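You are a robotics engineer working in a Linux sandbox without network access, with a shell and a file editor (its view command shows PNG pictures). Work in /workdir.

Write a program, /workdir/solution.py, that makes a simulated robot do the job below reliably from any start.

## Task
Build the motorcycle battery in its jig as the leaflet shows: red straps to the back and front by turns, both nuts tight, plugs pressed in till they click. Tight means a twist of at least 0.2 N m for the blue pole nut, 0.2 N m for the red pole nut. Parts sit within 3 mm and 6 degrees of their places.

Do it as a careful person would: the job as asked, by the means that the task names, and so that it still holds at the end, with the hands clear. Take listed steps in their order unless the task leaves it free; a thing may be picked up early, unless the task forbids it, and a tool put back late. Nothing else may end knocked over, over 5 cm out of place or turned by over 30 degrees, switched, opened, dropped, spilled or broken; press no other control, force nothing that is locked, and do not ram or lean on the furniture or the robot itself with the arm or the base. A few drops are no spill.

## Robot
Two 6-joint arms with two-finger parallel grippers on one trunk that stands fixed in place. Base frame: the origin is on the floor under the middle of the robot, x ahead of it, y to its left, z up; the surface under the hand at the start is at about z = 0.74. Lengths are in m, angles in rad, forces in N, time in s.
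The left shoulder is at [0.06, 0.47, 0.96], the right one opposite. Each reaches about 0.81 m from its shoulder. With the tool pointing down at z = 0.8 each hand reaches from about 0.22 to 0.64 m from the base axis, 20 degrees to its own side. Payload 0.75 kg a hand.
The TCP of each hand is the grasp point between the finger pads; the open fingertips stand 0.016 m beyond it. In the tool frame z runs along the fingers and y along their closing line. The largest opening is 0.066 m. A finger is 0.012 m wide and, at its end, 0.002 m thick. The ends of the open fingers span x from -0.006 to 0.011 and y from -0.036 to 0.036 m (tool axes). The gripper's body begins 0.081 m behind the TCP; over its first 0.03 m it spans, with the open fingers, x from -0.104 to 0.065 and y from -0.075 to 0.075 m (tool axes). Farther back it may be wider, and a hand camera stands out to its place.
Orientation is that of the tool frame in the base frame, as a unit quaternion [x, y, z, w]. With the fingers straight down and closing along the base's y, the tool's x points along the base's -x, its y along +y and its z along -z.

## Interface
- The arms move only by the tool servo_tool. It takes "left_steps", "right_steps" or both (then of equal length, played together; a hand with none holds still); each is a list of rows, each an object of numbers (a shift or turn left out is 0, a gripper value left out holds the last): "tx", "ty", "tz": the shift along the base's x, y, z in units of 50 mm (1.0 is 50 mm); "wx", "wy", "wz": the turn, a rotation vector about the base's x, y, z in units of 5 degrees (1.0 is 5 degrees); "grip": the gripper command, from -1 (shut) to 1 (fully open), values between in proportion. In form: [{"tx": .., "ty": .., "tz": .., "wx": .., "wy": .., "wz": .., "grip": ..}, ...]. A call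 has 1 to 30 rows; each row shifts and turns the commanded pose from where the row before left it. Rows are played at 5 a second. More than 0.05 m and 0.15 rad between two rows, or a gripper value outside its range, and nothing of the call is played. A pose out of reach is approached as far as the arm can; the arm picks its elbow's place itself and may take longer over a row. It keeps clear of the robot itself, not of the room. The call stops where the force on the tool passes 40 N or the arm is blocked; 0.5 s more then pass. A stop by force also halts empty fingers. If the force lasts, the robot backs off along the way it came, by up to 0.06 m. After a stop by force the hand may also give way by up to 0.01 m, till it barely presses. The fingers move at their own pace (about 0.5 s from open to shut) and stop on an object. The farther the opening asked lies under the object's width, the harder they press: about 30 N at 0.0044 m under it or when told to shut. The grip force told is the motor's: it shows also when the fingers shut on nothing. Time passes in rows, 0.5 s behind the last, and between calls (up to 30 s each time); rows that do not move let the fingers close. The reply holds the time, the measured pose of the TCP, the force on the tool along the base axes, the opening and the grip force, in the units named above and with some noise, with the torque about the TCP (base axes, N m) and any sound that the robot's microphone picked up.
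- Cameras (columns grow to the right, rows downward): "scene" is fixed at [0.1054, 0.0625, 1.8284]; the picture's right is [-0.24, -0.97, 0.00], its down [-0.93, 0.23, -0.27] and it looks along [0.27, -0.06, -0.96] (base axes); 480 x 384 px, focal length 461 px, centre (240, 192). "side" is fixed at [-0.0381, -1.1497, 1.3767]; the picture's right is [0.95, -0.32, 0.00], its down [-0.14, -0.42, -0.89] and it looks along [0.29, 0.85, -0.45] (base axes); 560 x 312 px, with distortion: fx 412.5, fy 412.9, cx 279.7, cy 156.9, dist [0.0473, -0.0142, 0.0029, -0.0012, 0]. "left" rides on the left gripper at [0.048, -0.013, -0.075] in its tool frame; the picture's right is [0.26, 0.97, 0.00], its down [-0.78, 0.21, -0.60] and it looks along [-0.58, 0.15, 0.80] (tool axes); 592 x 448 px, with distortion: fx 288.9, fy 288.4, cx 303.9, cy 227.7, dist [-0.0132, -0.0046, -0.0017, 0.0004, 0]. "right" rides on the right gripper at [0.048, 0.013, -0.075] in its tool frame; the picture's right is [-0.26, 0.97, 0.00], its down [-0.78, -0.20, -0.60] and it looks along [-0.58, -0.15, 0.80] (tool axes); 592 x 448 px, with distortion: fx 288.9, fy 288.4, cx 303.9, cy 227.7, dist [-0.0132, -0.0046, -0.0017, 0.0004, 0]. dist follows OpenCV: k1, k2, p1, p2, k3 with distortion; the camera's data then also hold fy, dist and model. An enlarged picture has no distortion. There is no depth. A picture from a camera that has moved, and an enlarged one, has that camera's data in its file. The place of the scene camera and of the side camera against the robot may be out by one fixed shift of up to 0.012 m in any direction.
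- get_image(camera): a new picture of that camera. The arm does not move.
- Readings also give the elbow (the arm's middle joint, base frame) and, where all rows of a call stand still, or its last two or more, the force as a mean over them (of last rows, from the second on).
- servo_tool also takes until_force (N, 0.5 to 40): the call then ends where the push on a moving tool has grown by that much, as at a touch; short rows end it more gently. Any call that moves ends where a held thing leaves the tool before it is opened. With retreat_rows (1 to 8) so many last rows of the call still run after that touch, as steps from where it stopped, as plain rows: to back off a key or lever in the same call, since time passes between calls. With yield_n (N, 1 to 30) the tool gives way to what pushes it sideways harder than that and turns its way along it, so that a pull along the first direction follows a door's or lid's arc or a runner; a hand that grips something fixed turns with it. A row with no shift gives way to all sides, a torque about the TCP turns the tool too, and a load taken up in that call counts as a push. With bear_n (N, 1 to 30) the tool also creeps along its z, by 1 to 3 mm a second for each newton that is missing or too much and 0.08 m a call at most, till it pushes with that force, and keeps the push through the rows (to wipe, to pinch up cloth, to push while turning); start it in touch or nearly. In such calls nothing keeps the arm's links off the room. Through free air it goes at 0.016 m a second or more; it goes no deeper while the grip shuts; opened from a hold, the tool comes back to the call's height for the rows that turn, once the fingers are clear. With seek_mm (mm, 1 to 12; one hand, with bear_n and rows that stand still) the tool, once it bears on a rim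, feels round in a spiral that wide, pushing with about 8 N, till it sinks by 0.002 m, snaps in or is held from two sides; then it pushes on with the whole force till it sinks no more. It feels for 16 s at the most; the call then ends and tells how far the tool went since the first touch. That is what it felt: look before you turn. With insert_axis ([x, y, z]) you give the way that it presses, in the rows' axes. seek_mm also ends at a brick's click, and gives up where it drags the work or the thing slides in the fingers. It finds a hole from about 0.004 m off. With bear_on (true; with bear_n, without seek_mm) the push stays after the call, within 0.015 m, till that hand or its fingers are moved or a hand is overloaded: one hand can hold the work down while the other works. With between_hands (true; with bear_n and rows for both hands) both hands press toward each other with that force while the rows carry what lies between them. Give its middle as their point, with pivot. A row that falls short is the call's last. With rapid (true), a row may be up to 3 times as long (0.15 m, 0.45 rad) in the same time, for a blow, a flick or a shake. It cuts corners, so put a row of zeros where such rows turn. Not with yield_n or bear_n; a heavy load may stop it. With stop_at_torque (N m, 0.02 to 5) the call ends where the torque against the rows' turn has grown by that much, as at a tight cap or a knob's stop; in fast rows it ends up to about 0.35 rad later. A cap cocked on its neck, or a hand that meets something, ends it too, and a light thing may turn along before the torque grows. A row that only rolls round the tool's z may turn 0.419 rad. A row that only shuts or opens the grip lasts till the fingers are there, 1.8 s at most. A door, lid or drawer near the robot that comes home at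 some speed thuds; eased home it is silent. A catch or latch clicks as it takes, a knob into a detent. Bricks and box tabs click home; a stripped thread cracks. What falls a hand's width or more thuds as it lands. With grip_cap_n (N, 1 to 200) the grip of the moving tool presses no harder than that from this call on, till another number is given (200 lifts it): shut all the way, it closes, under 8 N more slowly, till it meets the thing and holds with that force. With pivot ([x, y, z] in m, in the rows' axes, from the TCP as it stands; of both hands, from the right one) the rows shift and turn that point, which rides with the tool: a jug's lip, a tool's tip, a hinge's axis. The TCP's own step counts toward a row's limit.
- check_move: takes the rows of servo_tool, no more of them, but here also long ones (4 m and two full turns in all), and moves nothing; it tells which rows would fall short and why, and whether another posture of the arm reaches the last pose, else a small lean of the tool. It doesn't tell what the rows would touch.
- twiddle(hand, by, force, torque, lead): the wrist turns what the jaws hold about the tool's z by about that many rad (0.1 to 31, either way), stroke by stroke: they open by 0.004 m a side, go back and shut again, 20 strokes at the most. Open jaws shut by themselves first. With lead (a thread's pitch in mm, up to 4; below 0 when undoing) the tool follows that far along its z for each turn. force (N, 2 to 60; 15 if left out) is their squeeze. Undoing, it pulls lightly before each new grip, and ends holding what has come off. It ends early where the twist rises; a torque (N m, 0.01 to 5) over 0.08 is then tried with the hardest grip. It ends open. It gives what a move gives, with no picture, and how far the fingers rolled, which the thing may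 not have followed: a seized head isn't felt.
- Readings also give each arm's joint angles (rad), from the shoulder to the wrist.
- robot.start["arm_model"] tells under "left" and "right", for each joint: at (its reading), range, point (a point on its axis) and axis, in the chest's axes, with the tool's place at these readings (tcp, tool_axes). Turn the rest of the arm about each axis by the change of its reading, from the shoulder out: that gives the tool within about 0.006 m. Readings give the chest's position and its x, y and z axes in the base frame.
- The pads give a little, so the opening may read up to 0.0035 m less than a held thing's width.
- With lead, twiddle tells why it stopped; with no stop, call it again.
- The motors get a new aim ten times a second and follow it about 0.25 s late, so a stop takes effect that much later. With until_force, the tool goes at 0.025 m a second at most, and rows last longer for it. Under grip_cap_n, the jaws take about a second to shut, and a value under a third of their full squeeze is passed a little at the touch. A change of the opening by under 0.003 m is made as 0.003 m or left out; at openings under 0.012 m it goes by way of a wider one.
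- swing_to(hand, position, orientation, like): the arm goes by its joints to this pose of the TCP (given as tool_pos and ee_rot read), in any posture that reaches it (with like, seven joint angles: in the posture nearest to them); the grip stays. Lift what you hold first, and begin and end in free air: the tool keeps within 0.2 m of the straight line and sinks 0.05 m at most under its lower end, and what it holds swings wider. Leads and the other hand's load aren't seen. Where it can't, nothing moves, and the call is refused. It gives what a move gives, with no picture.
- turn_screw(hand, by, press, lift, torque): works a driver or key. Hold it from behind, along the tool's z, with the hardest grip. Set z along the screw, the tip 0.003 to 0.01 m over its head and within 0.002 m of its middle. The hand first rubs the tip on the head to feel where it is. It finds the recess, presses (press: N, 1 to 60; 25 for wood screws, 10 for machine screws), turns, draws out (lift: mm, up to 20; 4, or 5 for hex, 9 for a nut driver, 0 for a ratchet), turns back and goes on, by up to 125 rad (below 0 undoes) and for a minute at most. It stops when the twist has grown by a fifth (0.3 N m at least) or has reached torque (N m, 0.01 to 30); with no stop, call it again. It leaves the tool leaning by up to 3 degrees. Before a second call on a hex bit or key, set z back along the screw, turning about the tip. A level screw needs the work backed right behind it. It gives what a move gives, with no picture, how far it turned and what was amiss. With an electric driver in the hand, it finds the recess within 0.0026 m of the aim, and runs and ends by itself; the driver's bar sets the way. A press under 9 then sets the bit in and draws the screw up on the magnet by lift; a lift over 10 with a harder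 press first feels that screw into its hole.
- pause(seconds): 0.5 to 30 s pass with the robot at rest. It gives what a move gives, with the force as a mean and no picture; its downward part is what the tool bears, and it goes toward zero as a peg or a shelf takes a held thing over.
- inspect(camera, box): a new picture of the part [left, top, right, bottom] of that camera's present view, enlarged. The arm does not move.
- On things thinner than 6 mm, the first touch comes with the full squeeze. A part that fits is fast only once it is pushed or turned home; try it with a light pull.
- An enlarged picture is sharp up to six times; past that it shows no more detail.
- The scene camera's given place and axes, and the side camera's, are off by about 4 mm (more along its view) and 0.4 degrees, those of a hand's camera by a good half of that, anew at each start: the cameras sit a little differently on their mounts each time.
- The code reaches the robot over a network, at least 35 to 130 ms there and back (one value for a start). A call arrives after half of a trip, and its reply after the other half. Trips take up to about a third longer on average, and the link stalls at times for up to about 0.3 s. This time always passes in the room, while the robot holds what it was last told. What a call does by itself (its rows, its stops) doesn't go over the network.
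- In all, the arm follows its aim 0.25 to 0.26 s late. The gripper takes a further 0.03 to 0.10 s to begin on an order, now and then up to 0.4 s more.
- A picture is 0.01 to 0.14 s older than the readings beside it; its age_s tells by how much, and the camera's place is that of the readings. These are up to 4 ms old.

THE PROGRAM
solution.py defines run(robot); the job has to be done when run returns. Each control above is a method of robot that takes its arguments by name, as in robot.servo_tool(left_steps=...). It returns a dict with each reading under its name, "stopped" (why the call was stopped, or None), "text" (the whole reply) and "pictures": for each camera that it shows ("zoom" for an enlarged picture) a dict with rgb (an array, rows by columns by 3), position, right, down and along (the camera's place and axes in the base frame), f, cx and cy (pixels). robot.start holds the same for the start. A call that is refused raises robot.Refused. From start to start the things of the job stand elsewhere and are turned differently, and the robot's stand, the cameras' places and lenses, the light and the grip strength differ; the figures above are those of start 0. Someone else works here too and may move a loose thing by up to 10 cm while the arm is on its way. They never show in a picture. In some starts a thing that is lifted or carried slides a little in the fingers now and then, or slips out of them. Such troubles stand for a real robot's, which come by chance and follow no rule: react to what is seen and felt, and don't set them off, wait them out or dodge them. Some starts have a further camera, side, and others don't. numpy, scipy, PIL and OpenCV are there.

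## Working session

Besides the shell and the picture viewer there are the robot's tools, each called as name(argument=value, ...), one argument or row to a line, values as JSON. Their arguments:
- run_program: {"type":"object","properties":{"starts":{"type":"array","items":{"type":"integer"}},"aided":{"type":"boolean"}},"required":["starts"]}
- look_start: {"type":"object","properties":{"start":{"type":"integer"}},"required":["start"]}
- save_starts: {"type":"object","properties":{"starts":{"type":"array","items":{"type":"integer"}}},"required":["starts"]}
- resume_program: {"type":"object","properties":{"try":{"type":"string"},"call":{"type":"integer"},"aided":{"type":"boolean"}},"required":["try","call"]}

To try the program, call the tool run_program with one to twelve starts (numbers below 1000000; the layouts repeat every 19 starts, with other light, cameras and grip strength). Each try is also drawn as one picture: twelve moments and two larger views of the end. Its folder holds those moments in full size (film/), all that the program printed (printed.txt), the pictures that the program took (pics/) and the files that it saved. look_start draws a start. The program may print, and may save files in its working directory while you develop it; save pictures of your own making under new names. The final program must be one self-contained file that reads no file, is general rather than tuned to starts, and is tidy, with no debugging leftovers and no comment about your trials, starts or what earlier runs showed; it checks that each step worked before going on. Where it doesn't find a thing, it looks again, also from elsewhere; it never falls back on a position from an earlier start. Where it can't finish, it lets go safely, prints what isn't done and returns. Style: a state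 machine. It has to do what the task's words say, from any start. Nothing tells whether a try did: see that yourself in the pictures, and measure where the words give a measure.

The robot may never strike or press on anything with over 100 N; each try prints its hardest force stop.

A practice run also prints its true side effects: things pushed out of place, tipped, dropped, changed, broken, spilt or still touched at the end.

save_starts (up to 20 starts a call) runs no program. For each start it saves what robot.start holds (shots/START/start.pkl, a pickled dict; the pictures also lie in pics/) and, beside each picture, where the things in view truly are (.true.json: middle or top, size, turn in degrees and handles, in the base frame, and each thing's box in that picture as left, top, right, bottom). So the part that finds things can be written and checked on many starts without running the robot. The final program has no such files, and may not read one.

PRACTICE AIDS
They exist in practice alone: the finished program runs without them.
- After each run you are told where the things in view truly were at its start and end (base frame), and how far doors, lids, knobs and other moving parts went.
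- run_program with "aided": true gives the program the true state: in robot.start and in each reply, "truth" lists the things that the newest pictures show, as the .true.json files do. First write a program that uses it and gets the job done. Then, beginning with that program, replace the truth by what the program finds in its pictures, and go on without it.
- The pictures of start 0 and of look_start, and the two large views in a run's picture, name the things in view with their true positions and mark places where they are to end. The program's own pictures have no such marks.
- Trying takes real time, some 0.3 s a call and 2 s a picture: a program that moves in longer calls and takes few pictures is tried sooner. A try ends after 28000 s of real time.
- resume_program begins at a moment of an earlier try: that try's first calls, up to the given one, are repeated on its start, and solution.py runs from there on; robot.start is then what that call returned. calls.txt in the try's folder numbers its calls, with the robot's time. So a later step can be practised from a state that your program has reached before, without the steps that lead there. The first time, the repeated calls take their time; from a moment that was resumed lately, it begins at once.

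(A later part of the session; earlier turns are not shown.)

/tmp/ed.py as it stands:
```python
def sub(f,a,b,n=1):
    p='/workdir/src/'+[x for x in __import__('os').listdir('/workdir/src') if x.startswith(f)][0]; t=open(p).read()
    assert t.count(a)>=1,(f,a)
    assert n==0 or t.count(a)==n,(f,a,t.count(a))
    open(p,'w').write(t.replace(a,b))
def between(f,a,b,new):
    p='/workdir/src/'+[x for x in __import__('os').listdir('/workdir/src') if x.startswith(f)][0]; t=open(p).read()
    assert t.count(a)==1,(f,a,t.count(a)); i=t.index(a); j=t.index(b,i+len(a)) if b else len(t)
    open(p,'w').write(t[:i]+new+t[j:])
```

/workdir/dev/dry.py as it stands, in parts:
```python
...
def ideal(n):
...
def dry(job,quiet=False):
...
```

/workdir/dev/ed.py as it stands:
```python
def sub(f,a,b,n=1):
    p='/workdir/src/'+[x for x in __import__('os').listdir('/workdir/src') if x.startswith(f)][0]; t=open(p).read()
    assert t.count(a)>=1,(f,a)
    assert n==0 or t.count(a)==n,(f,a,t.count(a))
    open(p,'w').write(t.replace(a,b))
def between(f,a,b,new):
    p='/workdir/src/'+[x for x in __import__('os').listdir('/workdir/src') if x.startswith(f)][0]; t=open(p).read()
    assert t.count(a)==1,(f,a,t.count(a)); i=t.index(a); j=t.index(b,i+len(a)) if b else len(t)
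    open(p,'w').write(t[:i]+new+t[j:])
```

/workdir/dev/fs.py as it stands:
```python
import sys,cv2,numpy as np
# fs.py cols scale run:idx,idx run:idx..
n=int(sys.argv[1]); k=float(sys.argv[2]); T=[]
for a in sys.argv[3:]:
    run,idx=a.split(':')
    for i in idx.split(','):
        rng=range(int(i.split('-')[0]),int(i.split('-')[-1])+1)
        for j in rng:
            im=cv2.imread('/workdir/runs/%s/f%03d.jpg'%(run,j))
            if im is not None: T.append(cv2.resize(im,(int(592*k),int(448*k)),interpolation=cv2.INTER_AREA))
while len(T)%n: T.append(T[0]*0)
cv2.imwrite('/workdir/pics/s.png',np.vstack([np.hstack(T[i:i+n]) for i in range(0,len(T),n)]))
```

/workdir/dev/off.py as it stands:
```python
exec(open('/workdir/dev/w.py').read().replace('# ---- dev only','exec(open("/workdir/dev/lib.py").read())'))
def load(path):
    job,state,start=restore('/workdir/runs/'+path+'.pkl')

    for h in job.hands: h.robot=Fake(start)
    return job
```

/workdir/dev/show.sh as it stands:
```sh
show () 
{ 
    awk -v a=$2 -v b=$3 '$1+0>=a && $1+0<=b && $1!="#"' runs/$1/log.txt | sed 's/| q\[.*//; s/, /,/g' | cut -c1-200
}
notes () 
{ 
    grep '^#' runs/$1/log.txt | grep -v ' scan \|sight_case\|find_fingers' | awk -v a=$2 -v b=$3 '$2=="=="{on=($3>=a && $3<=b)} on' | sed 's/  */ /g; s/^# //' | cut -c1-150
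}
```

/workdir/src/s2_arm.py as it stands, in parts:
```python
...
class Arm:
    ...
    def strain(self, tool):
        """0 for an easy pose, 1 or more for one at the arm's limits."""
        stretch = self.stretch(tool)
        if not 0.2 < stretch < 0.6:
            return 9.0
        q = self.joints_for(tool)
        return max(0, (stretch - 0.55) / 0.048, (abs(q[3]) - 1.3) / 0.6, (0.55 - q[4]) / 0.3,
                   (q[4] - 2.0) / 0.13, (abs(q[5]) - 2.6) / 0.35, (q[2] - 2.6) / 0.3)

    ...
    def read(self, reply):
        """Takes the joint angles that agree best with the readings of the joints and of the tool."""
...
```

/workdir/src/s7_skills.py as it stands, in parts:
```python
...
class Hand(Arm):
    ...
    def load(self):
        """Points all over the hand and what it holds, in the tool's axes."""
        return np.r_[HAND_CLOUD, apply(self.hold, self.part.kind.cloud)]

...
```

run_program(
  starts=[3,4,8,14,16,17],
  aided=true,
)

```text
start 3: the program ran to its end; ended at 2176 s after 1122 calls; force stops 0; side effects: mb plug on the floor; picture: runs/031_start3/film.png
truly, at the start (base frame, m): minus end group middle [0.44, 0.302, 0.816], turned -90.0 degrees; small plate group middle [0.44, 0.41, 0.8], turned -90.0 degrees; small plate group middle [0.44, 0.23, 0.8], turned -90.0 degrees; small plate group middle [0.44, 0.338, 0.8], turned -90.0 degrees; small plate group middle [0.44, 0.266, 0.8], turned -90.0 degrees; plus end group middle [0.44, 0.374, 0.816], turned 90.0 degrees; small battery cover middle [0.331, -0.038, 0.758], turned 67.0 degrees; post seal middle [0.47, -0.105, 0.744], turned 80.0 degrees; terminal bush middle [0.37, -0.448, 0.744], turned -120.0 degrees; post seal middle [0.565, 0.091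, 0.744], turned 84.0 degrees; terminal bush middle [0.517, -0.203, 0.744], turned -9.0 degrees; blue pole nut middle [0.427, -0.217, 0.747], turned -124.0 degrees; red pole nut middle [0.507, -0.244, 0.747], turned -98.0 degrees; filler plug middle [0.344, -0.313, 0.759], turned -90.0 degrees; filler plug middle [0.38, -0.313, 0.759], turned -90.0 degrees; filler plug middle [0.416, -0.313, 0.759], turned -90.0 degrees
truly, at the end (base frame, m): minus end group middle [0.461, 0.097, 0.823], turned -91.0 degrees; small plate group middle [0.46, 0.028, 0.806], turned 90.0 degrees; small plate group middle [0.461, 0.052, 0.806], turned -90.0 degrees; small plate group middle [0.461, 0.074, 0.806], turned 90.0 degrees; small plate group middle [0.46, 0.004, 0.806], turned -90.0 degrees; plus end group middle [0.46, -0.018, 0.823], turned 89.0 degrees; small battery cover middle [0.461, 0.039, 0.86], turned -91.0 degrees; post seal middle [0.44, -0.018, 0.87], turned 46.0 degrees; terminal bush middle [0.442, 0.097, 0.878], turned -163.0 degrees; post seal middle [0.442, 0.097, 0.87], turned 170.0 degrees; terminal bush middle [0.44, -0.018, 0.878], turned -94.0 degrees; blue pole nut middle [0.442, 0.097, 0.89], turned 120.0 degrees; red pole nut middle [0.441, -0.018, 0.89], turned 155.0 degrees; filler plug middle [0.353, 0.18, 0.012], turned 63.0 degrees; filler plug middle [0.481, 0.005, 0.879], turned 29.0 degrees; filler plug middle [0.481, -0.018, 0.879], turned 14.0 degrees
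drop [ 0.057 -0.243  0.014] 402 bush on the plus post: the part slipped from the fingers
lost f396 [ 0.043 -0.246  0.004] tilt 0 drop [-0.082 -0.114  0.033] 448 blue nut on the minus post: the part slipped from the fingers
lost f413 [-0.093 -0.151  0.007] tilt 0 drop [-0.045 -0.351  0.036] 711 plug in cell 6: the part slipped from the fingers
lost f444 [-0.058 -0.356  0.019] tilt 0 drop [-0.088 -0.083  0.117] 802 plug in cell 4: the part slipped from the fingers
lost f527 [-0.168 -0.138  0.009] tilt 90 drop [-0.108 -0.276  0.029] 844 plug in cell 3: the part slipped from the fingers
lost f543 [-0.171 -0.119  0.009] tilt 90   ! 864 heard: thud
865 plug in cell 3: the fingers missed the part
872 plug in cell 3: the part is not where it was
929 plug in cell 2: the part is not where it was
drop [-0.061 -0.394  0.044] 972 plug in cell 2: the part slipped from the fingers
lost f646 [-0.121  0.137 -0.728] tilt 180 1038 plug in cell 1: no such part is in sight
1060 plug in cell 1: no such part is in sight
1091 plug in cell 1: no such part is in sight
SKIP
The battery is built.
{'FIND_FIXTURES': 1, 'CALIBRATE': 1, 'SURVEY': 12, 'CHOOSE': 34, 'PICK': 29, 'FIT': 21, 'CHECK': 18, 'LOST': 6, 'TIGHTEN': 2, 'SET_DOWN': 3, 'FINISH': 1} 1965 s

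start 4: the program ran to its end; ended at 1760 s after 932 calls; force stops 0; side effects: none; picture: runs/031_start4/film.png
truly, at the start (base frame, m): minus end group middle [0.44, 0.452, 0.816], turned -90.0 degrees; small plate group middle [0.44, 0.56, 0.8], turned -90.0 degrees; small plate group middle [0.44, 0.38, 0.8], turned -90.0 degrees; small plate group middle [0.44, 0.488, 0.8], turned -90.0 degrees; small plate group middle [0.44, 0.416, 0.8], turned -90.0 degrees; plus end group middle [0.44, 0.524, 0.816], turned 90.0 degrees; small battery cover middle [0.533, -0.018, 0.758], turned -38.0 degrees; post seal middle [0.564, 0.119, 0.744], turned 154.0 degrees; terminal bush middle [0.421, 0.001, 0.744], turned -146.0 degrees; post seal middle [0.342, 0.134, 0.744], turned -109.0 degrees; terminal bush middle [0.569, 0.173, 0.744], turned -99.0 degrees; blue pole nut middle [0.306, -0.043, 0.747], turned -84.0 degrees; red pole nut middle [0.353, 0.004, 0.747], turned -122.0 degrees; filler plug middle [0.344, -0.163, 0.759], turned -90.0 degrees; filler plug middle [0.38, -0.163, 0.759], turned -90.0 degrees; filler plug middle [0.416, -0.163, 0.759], turned -90.0 degrees
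truly, at the end (base frame, m): minus end group middle [0.46, 0.246, 0.823], turned -90.0 degrees; small plate group middle [0.461, 0.178, 0.806], turned 90.0 degrees; small plate group middle [0.46, 0.201, 0.806], turned -90.0 degrees; small plate group middle [0.46, 0.224, 0.806], turned 90.0 degrees; small plate group middle [0.46, 0.155, 0.806], turned -90.0 degrees; plus end group middle [0.461, 0.131, 0.823], turned 89.0 degrees; small battery cover middle [0.461, 0.189, 0.86], turned -90.0 degrees; post seal middle [0.441, 0.131, 0.87], turned -138.0 degrees; terminal bush middle [0.441, 0.246, 0.878], turned -58.0 degrees; post seal middle [0.441, 0.246, 0.87], turned 35.0 degrees; terminal bush middle [0.441, 0.131, 0.878], turned -142.0 degrees; blue pole nut middle [0.441, 0.246, 0.89], turned 130.0 degrees; red pole nut middle [0.442, 0.132, 0.89], turned -61.0 degrees; filler plug middle [0.482, 0.131, 0.879], turned -137.0 degrees; filler plug middle [0.482, 0.154, 0.879], turned -104.0 degrees; filler plug middle [0.482, 0.177, 0.879], turned -150.0 degrees
377 bush on the plus post: the part needs another hold
drop [-0.068 -0.126  0.113] 519 red nut on the plus post: the part slipped from the fingers
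lost f428 [-0.086 -0.138  0.007] tilt 0 drop [-0.12  -0.347  0.02 ] 653 plug in cell 6: the part slipped from the fingers
lost f448 [-0.126 -0.354  0.019] tilt 0 drop [-0.082 -0.286  0.032] 743 plug in cell 3: the part slipped from the fingers
lost f474 [ 0.012 -0.059  0.139] tilt 0   ! 781 left hand out of reach, approached as far as the arm can: row 1 (row 1: joint 2 at its end (1 is at the shoulder); short by 0.011 m and 0.017 rad)
  ! 782 left hand out of reach, approached as far as the arm can: row 1 (row 1: joint 2 at its end (1 is at the shoulder); short by 0.006 m and 0.0 rad)
  ! 783 left hand out of reach, approached as far as the arm can: row 1 (row 1: joint 2 at its end (1 is at the shoulder); short by 0.006 m and 0.0 rad)
drop [-0.039 -0.216  0.05 ] 791 plug in cell 2: the part slipped from the fingers
lost f490 [ 0.013 -0.059  0.139] tilt 0   ! 817 left hand out of reach, approached as far as the arm can: row 3 (row 3: joint 2 at its end (1 is at the shoulder); short by 0.006 m and 0.0 rad)
819 plug in cell 2: the fingers missed the part
  ! 828 left hand out of reach, approached as far as the arm can: row 1 (row 1: joint 2 at its end (1 is at the shoulder); short by 0.007 m and 0.017 rad)
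830 plug in cell 2: the fingers missed the part
The battery is built.
{'FIND_FIXTURES': 1, 'CALIBRATE': 1, 'SURVEY': 5, 'CHOOSE': 29, 'PICK': 28, 'FIT': 22, 'CHECK': 19, 'TIGHTEN': 2, 'LOST': 4, 'SET_DOWN': 2, 'FINISH': 1} 1557 s

start 8: the program ran to its end; ended at 2068 s after 1124 calls; force stops 0; side effects: none; picture: runs/031_start8/film.png
truly, at the start (base frame, m): minus end group middle [0.54, 0.402, 0.816], turned -90.0 degrees; small plate group middle [0.54, 0.51, 0.8], turned -90.0 degrees; small plate group middle [0.54, 0.33, 0.8], turned -90.0 degrees; small plate group middle [0.54, 0.438, 0.8], turned -90.0 degrees; small plate group middle [0.54, 0.366, 0.8], turned -90.0 degrees; plus end group middle [0.54, 0.474, 0.816], turned 90.0 degrees; small battery cover middle [0.674, -0.129, 0.758], turned 59.0 degrees; post seal middle [0.46, 0.131, 0.744], turned 81.0 degrees; terminal bush middle [0.585, -0.299, 0.744], turned -150.0 degrees; post seal middle [0.461, -0.02, 0.744], turned -92.0 degrees; terminal bush middle [0.656, 0.198, 0.744], turned -22.0 degrees; blue pole nut middle [0.465, -0.076, 0.747], turned -82.0 degrees; red pole nut middle [0.394, -0.116, 0.747], turned -107.0 degrees; filler plug middle [0.444, -0.213, 0.759], turned -90.0 degrees; filler plug middle [0.48, -0.213, 0.759], turned -90.0 degrees; filler plug middle [0.516, -0.213, 0.759], turned -90.0 degrees
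truly, at the end (base frame, m): minus end group middle [0.561, 0.197, 0.823], turned -90.0 degrees; small plate group middle [0.561, 0.129, 0.806], turned 90.0 degrees; small plate group middle [0.561, 0.152, 0.806], turned -90.0 degrees; small plate group middle [0.56, 0.175, 0.806], turned 90.0 degrees; small plate group middle [0.56, 0.105, 0.806], turned -89.0 degrees; plus end group middle [0.561, 0.082, 0.822], turned 89.0 degrees; small battery cover middle [0.561, 0.139, 0.86], turned -90.0 degrees; post seal middle [0.542, 0.196, 0.87], turned 120.0 degrees; terminal bush middle [0.632, 0.009, 0.744], turned -53.0 degrees; post seal middle [0.542, 0.082, 0.87], turned -98.0 degrees; terminal bush middle [0.542, 0.197, 0.878], turned -13.0 degrees; blue pole nut middle [0.542, 0.197, 0.89], turned -150.0 degrees; red pole nut middle [0.542, 0.082, 0.89], turned -124.0 degrees; filler plug middle [0.582, 0.127, 0.879], turned 18.0 degrees; filler plug middle [0.582, 0.104, 0.879], turned 103.0 degrees; filler plug middle [0.582, 0.081, 0.879], turned -120.0 degrees
201 plate group in cell 5: the part slipped from the fingers
lost f380 [-0.023  0.239  0.06 ] tilt 0   ! 354 left hand out of reach, approached as far as the arm can: row 4 (row 4: joint 2 at its end (1 is at the shoulder); short by 0.004 m and 0.0 rad)
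382 seal on the minus post: the part slipped from the fingers
lost f422 [-0.079  0.019  0.004] tilt 180 424 seal on the plus post: the part has slid too far in the fingers
drop [0.094 0.059 0.008] 468 bush on the minus post: the part slipped from the fingers
lost f445 [0.095 0.069 0.004] tilt 0   ! 509 heard: thud stopped in row 19: the held thing left the tool
511 bush on the plus post: the part slipped from the fingers over its seat
lost f462 [ 0.07  -0.119  0.004] tilt 180 drop [-0.12  -0.209  0.035] 846 plug in cell 5: the part slipped from the fingers
lost f497 [-0.15  -0.223  0.012] tilt 180 drop [-0.115 -0.352  0.026] 911 plug in cell 4: the part slipped from the fingers
lost f516 [-0.119 -0.342  0.019] tilt 0 drop [-0.042 -0.386  0.032] 983 plug in cell 3: the part slipped from the fingers
lost f536 [ 0.02  -0.047  0.139] tilt 0 The battery is built.
{'FIND_FIXTURES': 1, 'CALIBRATE': 1, 'SURVEY': 7, 'CHOOSE': 35, 'PICK': 34, 'FIT': 21, 'CHECK': 19, 'LOST': 7, 'SET_DOWN': 10, 'TIGHTEN': 2, 'FINISH': 1} 1803 s

start 14: the program ran to its end; ended at 2471 s after 1242 calls; force stops 0; side effects: none; picture: runs/031_start14/film.png
truly, at the start (base frame, m): minus end group middle [0.49, 0.402, 0.816], turned -90.0 degrees; small plate group middle [0.49, 0.51, 0.8], turned -90.0 degrees; small plate group middle [0.49, 0.33, 0.8], turned -90.0 degrees; small plate group middle [0.49, 0.438, 0.8], turned -90.0 degrees; small plate group middle [0.49, 0.366, 0.8], turned -90.0 degrees; plus end group middle [0.49, 0.474, 0.816], turned 90.0 degrees; small battery cover middle [0.604, -0.181, 0.758], turned 179.0 degrees; post seal middle [0.405, 0.036, 0.744], turned 22.0 degrees; terminal bush middle [0.609, -0.325, 0.744], turned 76.0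 degrees; post seal middle [0.468, -0.318, 0.744], turned -81.0 degrees; terminal bush middle [0.403, 0.216, 0.744], turned -83.0 degrees; blue pole nut middle [0.343, -0.045, 0.747], turned -100.0 degrees; red pole nut middle [0.444, -0.031, 0.747], turned -111.0 degrees; filler plug middle [0.394, -0.213, 0.759], turned -90.0 degrees; filler plug middle [0.43, -0.213, 0.759], turned -90.0 degrees; filler plug middle [0.466, -0.213, 0.759], turned -90.0 degrees
truly, at the end (base frame, m): minus end group middle [0.51, 0.197, 0.823], turned -91.0 degrees; small plate group middle [0.51, 0.128, 0.806], turned 90.0 degrees; small plate group middle [0.51, 0.151, 0.806], turned -90.0 degrees; small plate group middle [0.511, 0.174, 0.806], turned 90.0 degrees; small plate group middle [0.51, 0.105, 0.806], turned -90.0 degrees; plus end group middle [0.51, 0.082, 0.823], turned 89.0 degrees; small battery cover middle [0.511, 0.139, 0.86], turned -90.0 degrees; post seal middle [0.491, 0.197, 0.87], turned -75.0 degrees; terminal bush middle [0.491, 0.082, 0.878], turned 19.0 degrees; post seal middle [0.491, 0.082, 0.87], turned -5.0 degrees; terminal bush middle [0.491, 0.197, 0.878], turned -78.0 degrees; blue pole nut middle [0.491, 0.197, 0.89], turned 39.0 degrees; red pole nut middle [0.491, 0.082, 0.89], turned -168.0 degrees; filler plug middle [0.532, 0.105, 0.879], turned -21.0 degrees; filler plug middle [0.427, -0.216, 0.764], turned -103.0 degrees; filler plug middle [0.532, 0.082, 0.879], turned -137.0 degrees
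drop [-0.03  -0.212  0.03 ] 440 seal on the plus post: the part slipped from the fingers
lost f693 [-0.028 -0.277  0.004] tilt 0 drop [ 0.088 -0.439  0.031] 509 bush on the plus post: the part slipped from the fingers
lost f712 [ 0.1   -0.478  0.004] tilt 0 drop [-0.111 -0.021  0.093] 554 blue nut on the minus post: the part slipped from the fingers
lost f729 [-0.117 -0.074  0.007] tilt 0   ! 848 left hand out of reach, approached as far as the arm can: row 2 (row 2: joint 2 at its end (1 is at the shoulder); short by 0.007 m and 0.0 rad)
850 plug in cell 5: the fingers missed the part
drop [-0.088 -0.339  0.043] 865 plug in cell 5: the part slipped from the fingers
lost f769 [-0.074 -0.366  0.024] tilt 31 946 plug in cell 5: the part is not home
1043 plug in cell 3: the fingers missed the part
drop [-0.121 -0.283  0.049] 1059 plug in cell 3: the part slipped from the fingers
lost f859 [-0.074 -0.366  0.024] tilt 31 1165 plug in cell 1: no such part is in sight
1194 plug in cell 1: no such part is in sight
1218 plug in cell 1: no such part is in sight
SKIP
The battery is built.
{'FIND_FIXTURES': 1, 'CALIBRATE': 1, 'SURVEY': 9, 'CHOOSE': 36, 'PICK': 31, 'FIT': 22, 'CHECK': 19, 'SET_DOWN': 7, 'LOST': 5, 'TIGHTEN': 2, 'FINISH': 1} 2181 s

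start 16: the program ran to its end; ended at 2242 s after 1236 calls; force stops 0; side effects: none; picture: runs/031_start16/film.png
truly, at the start (base frame, m): minus end group middle [0.49, 0.302, 0.816], turned -90.0 degrees; small plate group middle [0.49, 0.41, 0.8], turned -90.0 degrees; small plate group middle [0.49, 0.23, 0.8], turned -90.0 degrees; small plate group middle [0.49, 0.338, 0.8], turned -90.0 degrees; small plate group middle [0.49, 0.266, 0.8], turned -90.0 degrees; plus end group middle [0.49, 0.374, 0.816], turned 90.0 degrees; small battery cover middle [0.621, -0.268, 0.758], turned -39.0 degrees; post seal middle [0.329, -0.329, 0.744], turned 55.0 degrees; terminal bush middle [0.316, -0.223, 0.744], turned 68.0 degrees; post seal middle [0.626, -0.423, 0.744], turned 2.0 degrees; terminal bush middle [0.627, -0.054, 0.744], turned -59.0 degrees; blue pole nut middle [0.463, -0.185, 0.747], turned -40.0 degrees; red pole nut middle [0.536, -0.143, 0.747], turned -82.0 degrees; filler plug middle [0.394, -0.313, 0.759], turned -90.0 degrees; filler plug middle [0.43, -0.313, 0.759], turned -90.0 degrees; filler plug middle [0.358, -0.224, 0.749], turned 12.0 degrees
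truly, at the end (base frame, m): minus end group middle [0.512, 0.097, 0.823], turned -90.0 degrees; small plate group middle [0.512, 0.027, 0.806], turned 90.0 degrees; small plate group middle [0.511, 0.05, 0.806], turned -90.0 degrees; small plate group middle [0.512, 0.004, 0.806], turned -90.0 degrees; small plate group middle [0.511, 0.074, 0.806], turned 90.0 degrees; plus end group middle [0.511, -0.019, 0.823], turned 89.0 degrees; small battery cover middle [0.511, 0.039, 0.86], turned -90.0 degrees; post seal middle [0.492, 0.096, 0.87], turned 155.0 degrees; terminal bush middle [0.492, 0.096, 0.878], turned 179.0 degrees; post seal middle [0.492, -0.019, 0.87], turned 96.0 degrees; blue pole nut middle [0.493, 0.097, 0.89], turned 34.0 degrees; red pole nut middle [0.492, -0.018, 0.89], turned -70.0 degrees; filler plug middle [0.532, -0.018, 0.879], turned -16.0 degrees; filler plug middle [0.532, 0.074, 0.879], turned 121.0 degrees; filler plug middle [0.532, 0.051, 0.879], turned 104.0 degrees; filler plug middle [0.532, 0.028, 0.879], turned 90.0 degrees
221 plate group in cell 4: the part slipped from the fingers
lost f260 [-0.025  0.371  0.06 ] tilt 0 drop [-0.115 -0.048  0.045] 411 bush on the minus post: the part slipped from the fingers
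lost f313 [-0.176 -0.082  0.008] tilt 90 466 bush on the plus post: the fingers missed the part
drop [ 0.116 -0.1    0.007] 482 bush on the plus post: the part slipped from the fingers
lost f342 [ 0.115 -0.093  0.004] tilt 0 493 bush on the plus post: no way to move the part
522 bush on the plus post: the part slipped from the fingers
lost f379 [ 0.102 -0.097  0.004] tilt 0 690 blue nut on the minus post: the fingers slipped off
lost f406 [-0.019  0.057  0.153] tilt 2 drop [-0.033 -0.211  0.032] 906 plug in cell 6: the part slipped from the fingers
lost f424 [-0.082 -0.289  0.012] tilt 180 drop [-0.027 -0.196  0.034] 971 plug in cell 4: the part slipped from the fingers
lost f445 [-0.082 -0.289  0.012] tilt 180 drop [-0.141 -0.261  0.028] 1037 plug in cell 3: the part slipped from the fingers
lost f509 [-0.157 -0.263  0.008] tilt 90 1147 plug in cell 1: no such part is in sight
1170 plug in cell 1: no such part is in sight
1199 plug in cell 1: the part is not where it was
SKIP
The battery is built.
{'FIND_FIXTURES': 1, 'CALIBRATE': 1, 'SURVEY': 12, 'CHOOSE': 37, 'PICK': 31, 'FIT': 22, 'CHECK': 18, 'LOST': 8, 'SET_DOWN': 4, 'TIGHTEN': 3, 'FINISH': 1} 1967 s

start 17: the program ran to its end; ended at 2227 s after 1119 calls; force stops 0; side effects: none; picture: runs/031_start17/film.png
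truly, at the start (base frame, m): minus end group middle [0.44, 0.402, 0.816], turned -90.0 degrees; small plate group middle [0.44, 0.51, 0.8], turned -90.0 degrees; small plate group middle [0.44, 0.33, 0.8], turned -90.0 degrees; small plate group middle [0.44, 0.438, 0.8], turned -90.0 degrees; small plate group middle [0.44, 0.366, 0.8], turned -90.0 degrees; plus end group middle [0.44, 0.474, 0.816], turned 90.0 degrees; small battery cover middle [0.533, -0.164, 0.758], turned 75.0 degrees; post seal middle [0.365, -0.118, 0.744], turned -14.0 degrees; terminal bush middle [0.446, -0.056, 0.744], turned 171.0 degrees; post seal middle [0.298, -0.152, 0.744], turned 116.0 degrees; terminal bush middle [0.576, 0.071, 0.744], turned 1.0 degrees; blue pole nut middle [0.38, -0.065, 0.747], turned -97.0 degrees; red pole nut middle [0.428, -0.153, 0.747], turned -87.0 degrees; filler plug middle [0.344, -0.213, 0.759], turned -90.0 degrees; filler plug middle [0.38, -0.213, 0.759], turned -90.0 degrees; filler plug middle [0.416, -0.213, 0.759], turned -90.0 degrees
truly, at the end (base frame, m): minus end group middle [0.46, 0.198, 0.823], turned -90.0 degrees; small plate group middle [0.459, 0.129, 0.806], turned 90.0 degrees; small plate group middle [0.46, 0.152, 0.806], turned -89.0 degrees; small plate group middle [0.461, 0.175, 0.806], turned 90.0 degrees; small plate group middle [0.46, 0.106, 0.806], turned -90.0 degrees; plus end group middle [0.46, 0.082, 0.822], turned 89.0 degrees; small battery cover middle [0.46, 0.14, 0.86], turned -90.0 degrees; post seal middle [0.441, 0.198, 0.87], turned -69.0 degrees; terminal bush middle [0.441, 0.198, 0.878], turned 78.0 degrees; post seal middle [0.441, 0.083, 0.87], turned -1.0 degrees; terminal bush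 middle [0.576, 0.071, 0.744], turned 1.0 degrees; blue pole nut middle [0.441, 0.198, 0.89], turned 76.0 degrees; red pole nut middle [0.441, 0.083, 0.89], turned -80.0 degrees; filler plug middle [0.481, 0.175, 0.879], turned -138.0 degrees; filler plug middle [0.481, 0.152, 0.879], turned 31.0 degrees; filler plug middle [0.482, 0.106, 0.879], turned -89.0 degrees
ad)
  ! 471 left hand out of reach, approached as far as the arm can: row 1 (row 1: joint 2 at its end (1 is at the shoulder); short by 0.006 m and 0.017 rad)
  ! 472 left hand out of reach, approached as far as the arm can: row 1 (row 1: joint 2 at its end (1 is at the shoulder); short by 0.005 m and 0.017 rad)
476 bush on the plus post: the fingers missed the part
  ! 486 left hand out of reach, approached as far as the arm can: row 3 (row 3: joint 2 at its end (1 is at the shoulder); short by 0.004 m and 0.0 rad)
  ! 487 left hand out of reach, approached as far as the arm can: row 1 (row 1: joint 2 at its end (1 is at the shoulder); short by 0.007 m and 0.017 rad) sto
491 bush on the plus post: the fingers missed the part
  ! 494 left hand out of reach, approached as far as the arm can: row 18 (row 18: the arm is stretched; short by 0.003 m and 0.122 rad)
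  ! 495 stops so far: 1 stopped in row 15: the arm was blocked
495 bush on the plus post: the hand did not get there
510 bush on the plus post: the fingers missed the part
  ! 517 right hand out of reach, approached as far as the arm can: row 2 (row 2: joint 2 at its end (1 is at the shoulder); short by 0.005 m and 0.0 rad) stop
519 bush on the plus post: the fingers missed the part
  ! 525 right hand out of reach, approached as far as the arm can: row 4 (row 4: joint 2 at its end (1 is at the shoulder); short by 0.004 m and 0.017 rad) st
527 bush on the plus post: the fingers missed the part
  ! 533 right hand out of reach, approached as far as the arm can: row 4 (row 4: joint 2 at its end (1 is at the shoulder); short by 0.006 m and 0.0 rad) stop
535 bush on the plus post: the fingers missed the part
SKIP
803 plug in cell 5: the part is not where it was
drop [-0.113 -0.267  0.023] 898 plug in cell 3: the part slipped from the fingers
lost f484 [-0.139 -0.261  0.009] tilt 90 drop [-0.118 -0.354  0.064] 965 plug in cell 2: the part slipped from the fingers
lost f503 [-0.123 -0.358  0.019] tilt 0 976 plug in cell 2: the part is not where it was
986 plug in cell 2: the part is not where it was
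1005 plug in cell 2: the fingers missed the part
1010 plug in cell 2: the part needs another hold
drop [-0.12  -0.343  0.031] 1057 plug in cell 1: the part slipped from the fingers
lost f543 [ 0.014 -0.038  0.139] tilt 0 The battery is built.
{'FIND_FIXTURES': 1, 'CALIBRATE': 1, 'SURVEY': 7, 'CHOOSE': 42, 'PICK': 40, 'FIT': 20, 'CHECK': 20, 'SET_DOWN': 7, 'BLOCKED': 1, 'TIGHTEN': 2, 'LOST': 3, 'FINISH': 1} 1858 s
```

```bash
cd /workdir; python3 - <<'E'
import pickle
s=pickle.load(open('shots/0/start.pkl','rb')); print(s['arm_model']['left']['range']); print(s['arm_model']['right']['range'])
E
. dev/show.sh; notes 031_start17 455 540 | grep -v "^[0-9]* pick" | head -50; awk '$1>=466 && $1<=476' runs/031_start17/log.txt | sed 's/, /,/g' | cut -c1-290
```

```text
[[-3.05433, 3.05433], [-1.81514, 1.22173], [0.0, 0.0], [0.03491, 3.10669], [-3.05433, 3.05433], [-1.8326, 2.19911], [-3.05433, 3.05433]]
[[-3.05433, 3.05433], [-1.81514, 1.22173], [0.0, 0.0], [0.03491, 3.10669], [-3.05433, 3.05433], [-1.8326, 2.19911], [-3.05433, 3.05433]]
== 458 CHECK bush on the minus post 854s cpu 165 229MB
415 check bush 0.71 41 [-1.2 0.2 0.5 -0.4 0.5 -0. ] true [0.439, 0.197, 0.878] tilt 0 off [7. 4. 0.]
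== 459 CHOOSE bush on the plus post 855s cpu 166 229MB
move left lean 35 cost 4.5 True [0.5826 0.0759 0.7396] [0.4481 0.0863 0.8729]
== 459 PICK bush on the plus post 867s cpu 173 229MB
reach_down False [ 5.5 -3.1 14.6]
SETBACK the fingers missed the part
== 476 CHOOSE bush on the plus post 878s cpu 173 229MB
move left lean -35 cost 4.7 True [0.5829 0.0744 0.7387] [0.4481 0.0863 0.8729]
== 476 PICK bush on the plus post 886s cpu 180 229MB
reach_down False [ 0. 1.1 12.4]
SETBACK the fingers missed the part
== 491 CHOOSE bush on the plus post 899s cpu 180 229MB
move left lean 45 cost 5.3 True [0.5834 0.0746 0.739 ] [0.4481 0.0863 0.8729]
== 491 PICK bush on the plus post 908s cpu 187 229MB
raised Blocked()
== 495 BLOCKED bush on the plus post 915s cpu 187 229MB
SETBACK the hand did not get there
== 495 CHOOSE bush on the plus post 915s cpu 187 229MB
move left lean -45 cost 5.7 True [0.5834 0.0746 0.739 ] [0.4481 0.0863 0.8729]
== 495 PICK bush on the plus post 921s cpu 194 229MB
reach_down False [-1.9 0.8 5.6]
SETBACK the fingers missed the part
== 510 CHOOSE bush on the plus post 934s cpu 194 229MB
move right lean 55 cost 8.4 True [0.5831 0.0749 0.7392] [0.4481 0.0863 0.8729]
== 510 PICK bush on the plus post 936s cpu 195 229MB
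reach_down False [ 3.2 -1.2 31.5]
SETBACK the fingers missed the part
== 519 CHOOSE bush on the plus post 945s cpu 195 229MB
move right lean 55 cost 11.3 True [0.5835 0.0767 0.7405] [0.4481 0.0863 0.8729]
== 519 PICK bush on the plus post 947s cpu 196 229MB
reach_down False [ 1.3 3.2 34.6]
SETBACK the fingers missed the part
== 527 CHOOSE bush on the plus post 952s cpu 197 229MB
move right lean 55 cost 14.3 True [0.5836 0.0763 0.7405] [0.4481 0.0863 0.8729]
== 527 PICK bush on the plus post 953s cpu 198 229MB
reach_down False [ 5.2 2.5 39.8]
SETBACK the fingers missed the part
== 535 CHOOSE bush on the plus post 959s cpu 198 229MB
SKIP
== 535 CHOOSE blue nut on the minus post 959s cpu 198 229MB
move left lean 14 cost 0.5 True [ 0.3863 -0.059 0.7397] [0.4479 0.2013 0.882 ]
== 535 PICK blue nut on the minus post 961s cpu 199 229MB
reach_down True [ 0.3 0.4 -3.2]
466 883 l  2x[4.9,-2.2,18.0,-1.2,-1.5,-0.1] | [587.8,77.3,797.2] F[0.7,-0.1,-0.1] T-0.05 o28.6 |  | q[0.445,1.21,0.0,0.592,0.777,1.143,-1.281]
467 884 l  2x[-9.5,0.4,-20.5,1.6,2.2,-0.7] | [581.5,80.1,785.4] F[0.5,0.0,1.0] T0.04 o28.6 |  | q[0.445,1.211,0.0,0.621,0.775,1.14,-1.283]
468 885 l  2x[4.1,-1.6,-1.1,-0.3,-1.2,0.2] | [583.0,78.2,785.4] F[-7.3,4.6,2.4] T0.0 o28.6 |  | q[0.449,1.21,0.0,0.623,0.775,1.124,-1.29]
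469 886 l until_f=6 5x[4.2,2.1,-12.8,-0.3,-0.1,0.5] | [585.6,77.5,782.0] F[-0.1,-0.2,1.1] T-0.03 o28.6 | left hand out of reach,approached as far as the arm can: row 3 (row 3: joint 2 at its end (1 is at the shoulder); short by 0.004 m and 0.0 rad) | q[0.449,1.213,0.0,0.632,0.784,1.1,-1.30
470 886 l until_f=7 4x[0.5,2.9,-15.3,0.4,1.0,-0.1] | [584.3,78.0,779.4] F[-0.3,0.0,1.1] T-0.03 o28.6 | left hand out of reach,approached as far as the arm can: row 1 (row 1: joint 2 at its end (1 is at the shoulder); short by 0.005 m and 0.017 rad) | q[0.449,1.213,0.0,0.639,0.785,1.098,-1.
471 887 l until_f=8 3x[1.7,2.5,-12.7,0.3,0.9,0.1] | [584.3,79.4,778.0] F[-1.4,-0.2,1.0] T0.03 o28.6 | left hand out of reach,approached as far as the arm can: row 1 (row 1: joint 2 at its end (1 is at the shoulder); short by 0.006 m and 0.017 rad) | q[0.447,1.215,0.0,0.642,0.782,1.098,-1.3
472 888 l until_f=9 3x[0.0,-1.2,-11.1,0.0,0.7,-0.3] | [581.1,81.5,771.2] F[-4.1,2.1,2.3] T0.06 o28.6 | left hand out of reach,approached as far as the arm can: row 1 (row 1: joint 2 at its end (1 is at the shoulder); short by 0.005 m and 0.017 rad) | q[0.447,1.215,0.0,0.661,0.785,1.094,-1.
473 889 l  2x[1.5,-3.8,-4.6,-0.3,-0.7,0.3] | [584.5,80.9,769.1] F[-0.3,1.4,6.8] T-0.03 o28.3 |  | q[0.445,1.216,0.0,0.668,0.794,1.068,-1.326]
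474 890 l  2x[3.3,-3.7,17.8,-1.1,-1.2,-0.0] | [589.7,76.5,786.7] F[-7.8,4.9,2.6] T0.05 o28.6 |  | q[0.447,1.211,0.0,0.627,0.791,1.089,-1.306]
475 891 l  g-0.12 | [589.8,76.5,786.9] F[-8.1,3.6,1.6] T0.06 o28.6 |  | q[0.447,1.211,0.0,0.627,0.791,1.089,-1.306]
476 893 l  6x[-2.4,0.9,42.9,0.1,0.0,-0.3] | [579.8,78.6,802.0] F[1.1,-1.1,-2.3] T0.08 o28.6 |  | q[0.45,1.148,0.0,0.691,0.778,1.112,-1.278]
```

```bash
cd /workdir; cat > /tmp/e.py <<'E'
exec(open('/workdir/dev/ed.py').read())
sub('s2',"""        return max(0, (stretch - 0.55) / 0.048, (abs(q[3]) - 1.3) / 0.6, (0.55 - q[4]) / 0.3,
                   (q[4] - 2.0) / 0.13, (abs(q[5]) - 2.6) / 0.35, (q[2] - 2.6) / 0.3)""","""        return max(0, (stretch - 0.55) / 0.048, (q[1] - 1.08) / 0.115, (q[2] - 2.6) / 0.3, (abs(q[3]) - 1.3) / 0.6,
                   (0.55 - q[4]) / 0.3, (q[4] - 2.0) / 0.13, (abs(q[5]) - 2.6) / 0.35)""")
E
python3 /tmp/e.py; cat > dev/dry3.py <<'E'
__name__='x'; exec(open('/workdir/dev/dry.py').read())
for n in map(int,sys.argv[1:]):
    job=ideal(n); t=time.time(); out=dry(job).split()
    print(n,' '.join(o.split('(')[0] for o in out if 'NONE' in o or '>' in o or '[' in o or '/' in o and float(re.findall(r'/([0-9.]+)',o)[0])>4.5),'%.0fs'%(time.time()-t),flush=True)
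E
(python3 dev/dry3.py 17 4 8 0 1 2 5 6 7 > /tmp/a.txt &  python3 dev/dry3.py 3 14 16 9 10 11 12 13 15 18 > /tmp/b.txt; wait); cat /tmp/a.txt /tmp/b.txt
```

```text
17 cover:r10/4.2> :NONE [l0,299] [l0,299] plug:l-50/6.8 plug:r50/6.8 plug:r5/8.3> plug:r5/8.3> plug:r5/8.3> 52s
4 :NONE [l0,299] [l0,299] plug:l-50/6.7 plug:r5/8.3> 38s
8 plus:l35/5.3 cover:r14/0.4> cover:r40/13.8> cover:l5/6.5> seal:r45/5.6 bush:r50/5.3 [l0,299] [l20,90] plug:r5/10.2> plug:r5/9.9> plug:r5/9.5> plug:r5/9.3> plug:r5/9.1> plug:r5/9.3> 95s
0 bush:l-40/5.9 [l0,299] [r0,299] 21s
1 [l0,299] [l0,299] plug:l45/4.7 plug:r45/6.1 plug:r0/8.3> plug:r0/8.3> 39s
2 cover:r0/7.2> [l0,299] [l0,299] plug:r-45/5.0 plug:r45/6.9 37s
5 [l0,299] [r0,299] 23s
6 [l0,299] [l0,299] plug:r-45/5.0 plug:r45/6.9 24s
7 cover:r35/6.4 [l0,299] [l0,299] plug:l45/4.7 plug:r45/6.2 plug:r0/8.3> plug:r0/8.3> 49s
3 [l0,299] [r14,119] plug:r40/5.5 25s
14 cover:r14/18.1> cover:l50/12.2> [l0,299] [l10,149] plug:r50/6.0 plug:r0/8.9> plug:r0/8.7> plug:r0/8.6> plug:r0/8.7> plug:r10/8.6> 77s
16 plus:l5/11.6> cover:r35/8.9> seal:r45/4.7 bush:r45/5.2 [l0,299] [r25,90] plug:r45/5.6 plug:r-45/6.8 plug:r0/9.2> 63s
9 cover:r10/5.2> bush:r5/4.5> [l0,299] [l10,135] plug:r45/5.6 plug:r-45/6.9 plug:r5/8.3> 44s
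10 cover:r10/4.7> [l0,299] [l0,299] plug:l45/4.7 plug:r45/6.2 plug:r0/8.3> plug:r0/8.3> 48s
11 bush:r45/5.4 [l0,299] [r14,119] plug:r40/5.5 27s
12 [l0,299] [r14,119] plug:r40/5.5 23s
13 cover:r0/5.8> [l0,299] [r14,119] plug:r40/5.5 37s
15 plus:l0/8.2> [r5,164] [r0,300] 23s
18 cover:r0/5.9> bush:r0/4.5> [l0,299] [l10,135] plug:r45/5.6 plug:r-45/6.9 plug:r5/8.3> 49s
```

```bash
cd /workdir; . dev/show.sh; notes 031_start3 800 875 | head -50; show 031_start3 855 866
```

```text
== 800 LOST plug in cell 4 1415s cpu 209 244MB
SETBACK the part slipped from the fingers
lost f527 [-0.168 -0.138 0.009] tilt 90
== 803 SURVEY plug in cell 4 1416s cpu 209 244MB
missing {}
== 808 CHOOSE plug in cell 4 1426s cpu 212 244MB
move right lean 35 cost 2.7 True [ 0.3928 -0.3458 0.7468] [0.4952 0.0315 0.8661]
== 808 PICK plug in cell 4 1429s cpu 214 244MB
536 pick plug 0.87 34 [ 1.4 2.8 0.1 -0.1 0. 0. ] true [0.306, -0.095, 0.749] tilt 90 off [ 88. -248. 10.]
537 pick plug 0.92 36 [ 1.3 2.5 0.2 -1. 0.3 0. ] true [0.306, -0.095, 0.749] tilt 90 off [ 88. -248. 10.]
reach_down True [ 1.7 -0.7 -1.4]
== 820 FIT plug in cell 4 1438s cpu 214 244MB
538 inspect_hold plug 0.74 23 [-0.2 -0.4 0.7 -0.6 0.5 0. ] true [0.482, 0.007, 0.879] tilt 0 off [17. 21. 41.]
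539 register cover 0.78 65 [ 1.1 1.5 1.1 -0.1 0.1 -0. ] true [0.461, 0.041, 0.86] tilt 0 off [14. 4. 0.]
tap [0.2 0.8 0.8] aim [0. 0.] entry 11.0
push_till_click -0.1 True
== 829 CHECK plug in cell 4 1453s cpu 214 244MB
540 check plug 0.69 20 [-1.1 -0.3 -1. -0.1 0. 0. ] true [0.481, 0.005, 0.879] tilt 0 off [14. 28. -1.]
== 830 CHOOSE plug in cell 3 1454s cpu 214 244MB
move right lean 35 cost 3.3 True [ 0.3572 -0.3451 0.7468] [0.4952 0.0545 0.8661]
== 830 PICK plug in cell 3 1455s cpu 216 244MB
541 pick plug 0.87 34 [2.2 0.5 0. 0. 0.1 0. ] true [0.306, -0.095, 0.749] tilt 90 off [ 53. -250. 10.]
542 pick plug 0.93 37 [1.9 0.7 0. 0.6 1.1 0. ] true [0.306, -0.095, 0.749] tilt 90 off [ 53. -250. 10.]
reach_down True [-0.1 -0.9 -0.5]
== 840 FIT plug in cell 3 1462s cpu 216 244MB
DROP plug [-0.108 -0.276 0.029]
raised Lost()
== 842 LOST plug in cell 3 1464s cpu 216 244MB
SETBACK the part slipped from the fingers
lost f543 [-0.171 -0.119 0.009] tilt 90
== 845 SURVEY plug in cell 3 1465s cpu 216 244MB
missing {}
== 851 CHOOSE plug in cell 3 1475s cpu 221 244MB
move left lean -85 cost 18.2 False [ 0.306 -0.075 0.7488] [0.56 0.264 0.7488]
== 851 PICK plug in cell 3 1498s cpu 238 244MB
560 pick plug 0.89 27 [-1. -0.2 -0.2 -0. 0.1 -0.6] true [0.303, -0.076, 0.749] tilt 90 off [14. 2. -0.]
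561 pick plug 0.92 28 [-1. -0.4 -0.3 -0.1 0.6 -0.5] true [0.303, -0.076, 0.749] tilt 90 off [14. 2. -1.]
reach_down True [ 1.1 -0.1 1.5]
SETBACK the fingers missed the part
== 865 CHOOSE plug in cell 3 1513s cpu 238 244MB
move right lean 55 cost 5.1 True [ 0.3079 -0.0934 0.7486] [0.4952 0.0545 0.8661]
== 865 PICK plug in cell 3 1528s cpu 249 244MB
562 pick plug 0.32 1 [-8.7 -8.2 0.1 -0. 0. -6.1] true [0.481, -0.018, 0.879] tilt 0 off [-170. -83. -130.]
563 pick plug 0.35 3 [-8.3 -7.9 2.6 -0.4 3. -7. ] true [0.481, -0.018, 0.879] tilt 0 off [-169. -83. -129.]
SETBACK the part is not where it was
== 872 SURVEY plug in cell 3 1538s cpu 249 244MB
missing {}
855 1656 l  9x[-44.3,-130.9,-48.1,-5.1,-20.3,-35.8] | [307.8,-64.2,935.1] F[-1.6,2.6,0.4] T-0.01 o30.0 |  
856 1658 l  8x[7.0,1.7,-133.0,0.9,0.2,0.9] | [316.9,-65.9,810.9] F[1.1,-1.5,0.5] T-0.05 o30.0 |  
858 1660 l  5x[-2.2,0.7,-24.4,0.2,0.2,-0.7] | [313.9,-62.8,785.1] F[-0.8,0.6,1.2] T0.01 o30.0 |  
859 1661 l  2x[-1.3,-4.1,2.4,-0.6,-0.3,0.1] | [313.2,-63.4,782.9] F[-1.7,2.0,0.5] T-0.05 o30.0 |  
860 1662 l  2x[2.6,-4.0,13.7,-1.2,-1.0,-0.3] | [313.6,-64.4,783.9] F[0.3,-0.6,-0.7] T-0.04 o30.0 |  
861 1663 l  2x[1.7,3.9,-19.9,1.2,0.9,0.1] | [313.8,-65.5,777.0] F[-1.7,1.8,1.3] T0.0 o30.0 |  
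862 1664 l until_f=6 4x[1.9,0.6,-12.1,0.0,-0.0,0.2] | [316.2,-65.0,767.8] F[-2.6,5.2,4.9] T-0.04 o30.2 |  
863 1665 l grip_ca=200 g-1.00 | [319.4,-65.2,768.0] F[-0.2,1.6,2.7] T-0.07 o0.0 |  
864 1666 l  g-0.10 | [319.6,-65.2,767.7] F[-1.6,3.0,4.0] T-0.01 o29.7 | heard: thud 
865 1668 l  6x[-1.4,0.3,50.8,-0.6,-0.4,-0.7] | [317.6,-64.2,803.7] F[1.7,-3.7,-1.9] T0.02 o30.0 |  
866 1680 l  6x[-4.3,1.2,139.0,-0.7,-0.1,-1.2] | [313.5,-64.5,935.3] F[0.1,-0.9,-1.6] T-0.01 o30.0 |  
```

```bash
cd /workdir; . dev/show.sh; notes 031_start8 495 520; show 031_start8 503 513; notes 031_start14 925 965; python3 dev/fs.py 3 0.8 031_start3:543,560,562 031_start8:461-463 031_start14:769,859 031_start16:445
```

```text
== 495 CHECK bush on the minus post 910s cpu 186 244MB
459 check bush 0.68 38 [-0.8 0.2 -0.1 -0.6 -0.5 0. ] true [0.539, 0.198, 0.878] tilt 0 off [ 2. -13. -0.]
== 496 CHOOSE bush on the plus post 911s cpu 186 244MB
move right lean 50 cost 5.4 True [ 0.5863 -0.3134 0.7395] [0.5427 0.0702 0.8727]
== 496 PICK bush on the plus post 916s cpu 191 244MB
460 pick bush 0.77 47 [1. 3. 1.9 0.2 0. 0. ] true [0.585, -0.299, 0.744] tilt 0 off [ 2. -11. 2.]
461 pick bush 0.79 49 [ 1. 2.7 2.1 0.3 0.2 -0. ] true [0.585, -0.299, 0.744] tilt 0 off [ 2. -12. 2.]
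reach_down True [ 0.6 0.2 -0.9]
== 508 FIT bush on the plus post 929s cpu 191 244MB
raised Lost()
== 509 LOST bush on the plus post 932s cpu 191 244MB
SETBACK the part slipped from the fingers over its seat
lost f462 [ 0.07 -0.119 0.004] tilt 180
== 512 CHECK bush on the plus post 933s cpu 191 244MB
463 register cover 0.74 72 [-0.6 1.1 1. -0.1 0.1 -0. ] true [0.559, 0.14, 0.86] tilt 0 off [ 2. -11. -0.]
464 check bush 0.31 0 [-0.1 -0. -0.5 -0. -0. 0. ] true [0.539, 0.198, 0.878] tilt 0 off [ 3. -127. -0.]
== 514 CHOOSE blue nut on the minus post 935s cpu 192 244MB
move left lean 29 cost 1.9 True [ 0.4666 -0.0864 0.7396] [0.5426 0.1852 0.8818]
== 514 PICK blue nut on the minus post 937s cpu 193 244MB
465 pick blue nut 0.92 64 [-0.6 -1.7 -0.4 0. 0.1 0. ] true [0.465, -0.076, 0.747] tilt 0 off [ 1. -12. -0.]
466 pick blue nut 0.92 64 [-0.6 -1.7 -0.5 -0. 0.1 0. ] true [0.465, -0.076, 0.747] tilt 0 off [ 1. -12. -0.]
reach_down True [ 0.5 -0.9 -1.2]
503 940 r  4x[2.1,0.5,-18.0,0.2,0.0,-0.3] | [585.4,-301.8,778.4] F[-3.5,-0.2,0.9] T0.09 o29.6 |  
504 941 r  2x[-5.5,2.3,-2.0,-0.1,1.0,0.8] | [584.4,-301.1,777.9] F[0.2,0.5,0.7] T-0.07 o29.6 |  
505 942 r  3x[-0.8,0.1,-10.1,0.0,0.1,-0.3] | [582.3,-299.9,769.3] F[0.0,0.0,1.5] T0.04 o29.6 |  
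506 944 r until_f=6 4x[5.3,-3.3,-8.8,0.0,-0.8,-0.4] | [583.5,-301.2,757.3] F[-3.2,-0.5,0.8] T0.05 o29.6 |  
507 945 r grip_ca=200 g-1.00 | [584.0,-301.3,757.7] F[-3.8,0.1,0.9] T0.03 o15.0 |  
508 946 r  4x[-0.6,-0.3,36.6,-0.2,-0.3,0.2] | [582.6,-301.0,779.7] F[4.3,0.2,-1.8] T-0.06 o15.0 |  
509 951 r  21x[-49.2,382.2,150.5,-4.9,-12.7,-43.7] | [537.7,74.5,938.0] F[0.1,0.7,-0.1] T0.0 o0.0 | heard: thud stopped in row 19: the held thing left the tool 
510 952 r  g-0.30 | [537.7,74.5,938.0] F[0.2,0.2,-0.5] T0.05 o23.0 |  
511 953 r  5x[-0.3,-0.3,28.7,-0.3,0.4,-0.0] | [538.1,73.9,963.3] F[-3.7,-4.0,-1.6] T0.0 o23.0 |  
== 944 CHECK plug in cell 5 1692s cpu 311 273MB
839 register cover 0.81 26 [ 1.6 -1.4 0.6 0.1 0. -0. ] true [0.511, 0.138, 0.86] tilt 0 off [-8. 11. -0.]
840 check plug 0.66 21 [-0.7 0.8 1.6 0.1 1.1 0. ] true [0.532, 0.104, 0.88] tilt 0 off [-9. 11. 0.]
SETBACK the part is not home
== 946 CHOOSE plug in cell 5 1694s cpu 311 273MB
move left lean 20 cost 1.0 True [0.522 0.1155 0.8677] [0.522 0.1155 0.8661]
== 946 PICK plug in cell 5 1695s cpu 312 273MB
841 pick plug 0.60 17 [ 1.1 -0.9 0.8 -0. 0.1 0. ] true [0.532, 0.104, 0.88] tilt 0 off [-9. 11. 0.]
842 pick plug 0.69 23 [ 1.2 -1.2 2.8 -4.1 -3. -0. ] true [0.532, 0.104, 0.88] tilt 0 off [-9. 11. 2.]
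reach_down True [-0.8 1.4 -4.4]
== 957 FIT plug in cell 5 1703s cpu 312 273MB
843 inspect_hold plug 0.70 17 [ 0.3 -0.4 -0.9 1.6 0.9 0. ] true [0.531, 0.104, 0.921] tilt 1 off [-9. 10. -1.]
844 register cover 0.92 66 [ 1. -1. 0.5 0.1 0.1 -0.2] true [0.511, 0.139, 0.86] tilt 0 off [-9. 10. -0.]
tap [-0.2 0.1 1.3] aim [0. 0.] entry 11.0
push_till_click 0.4 True
```

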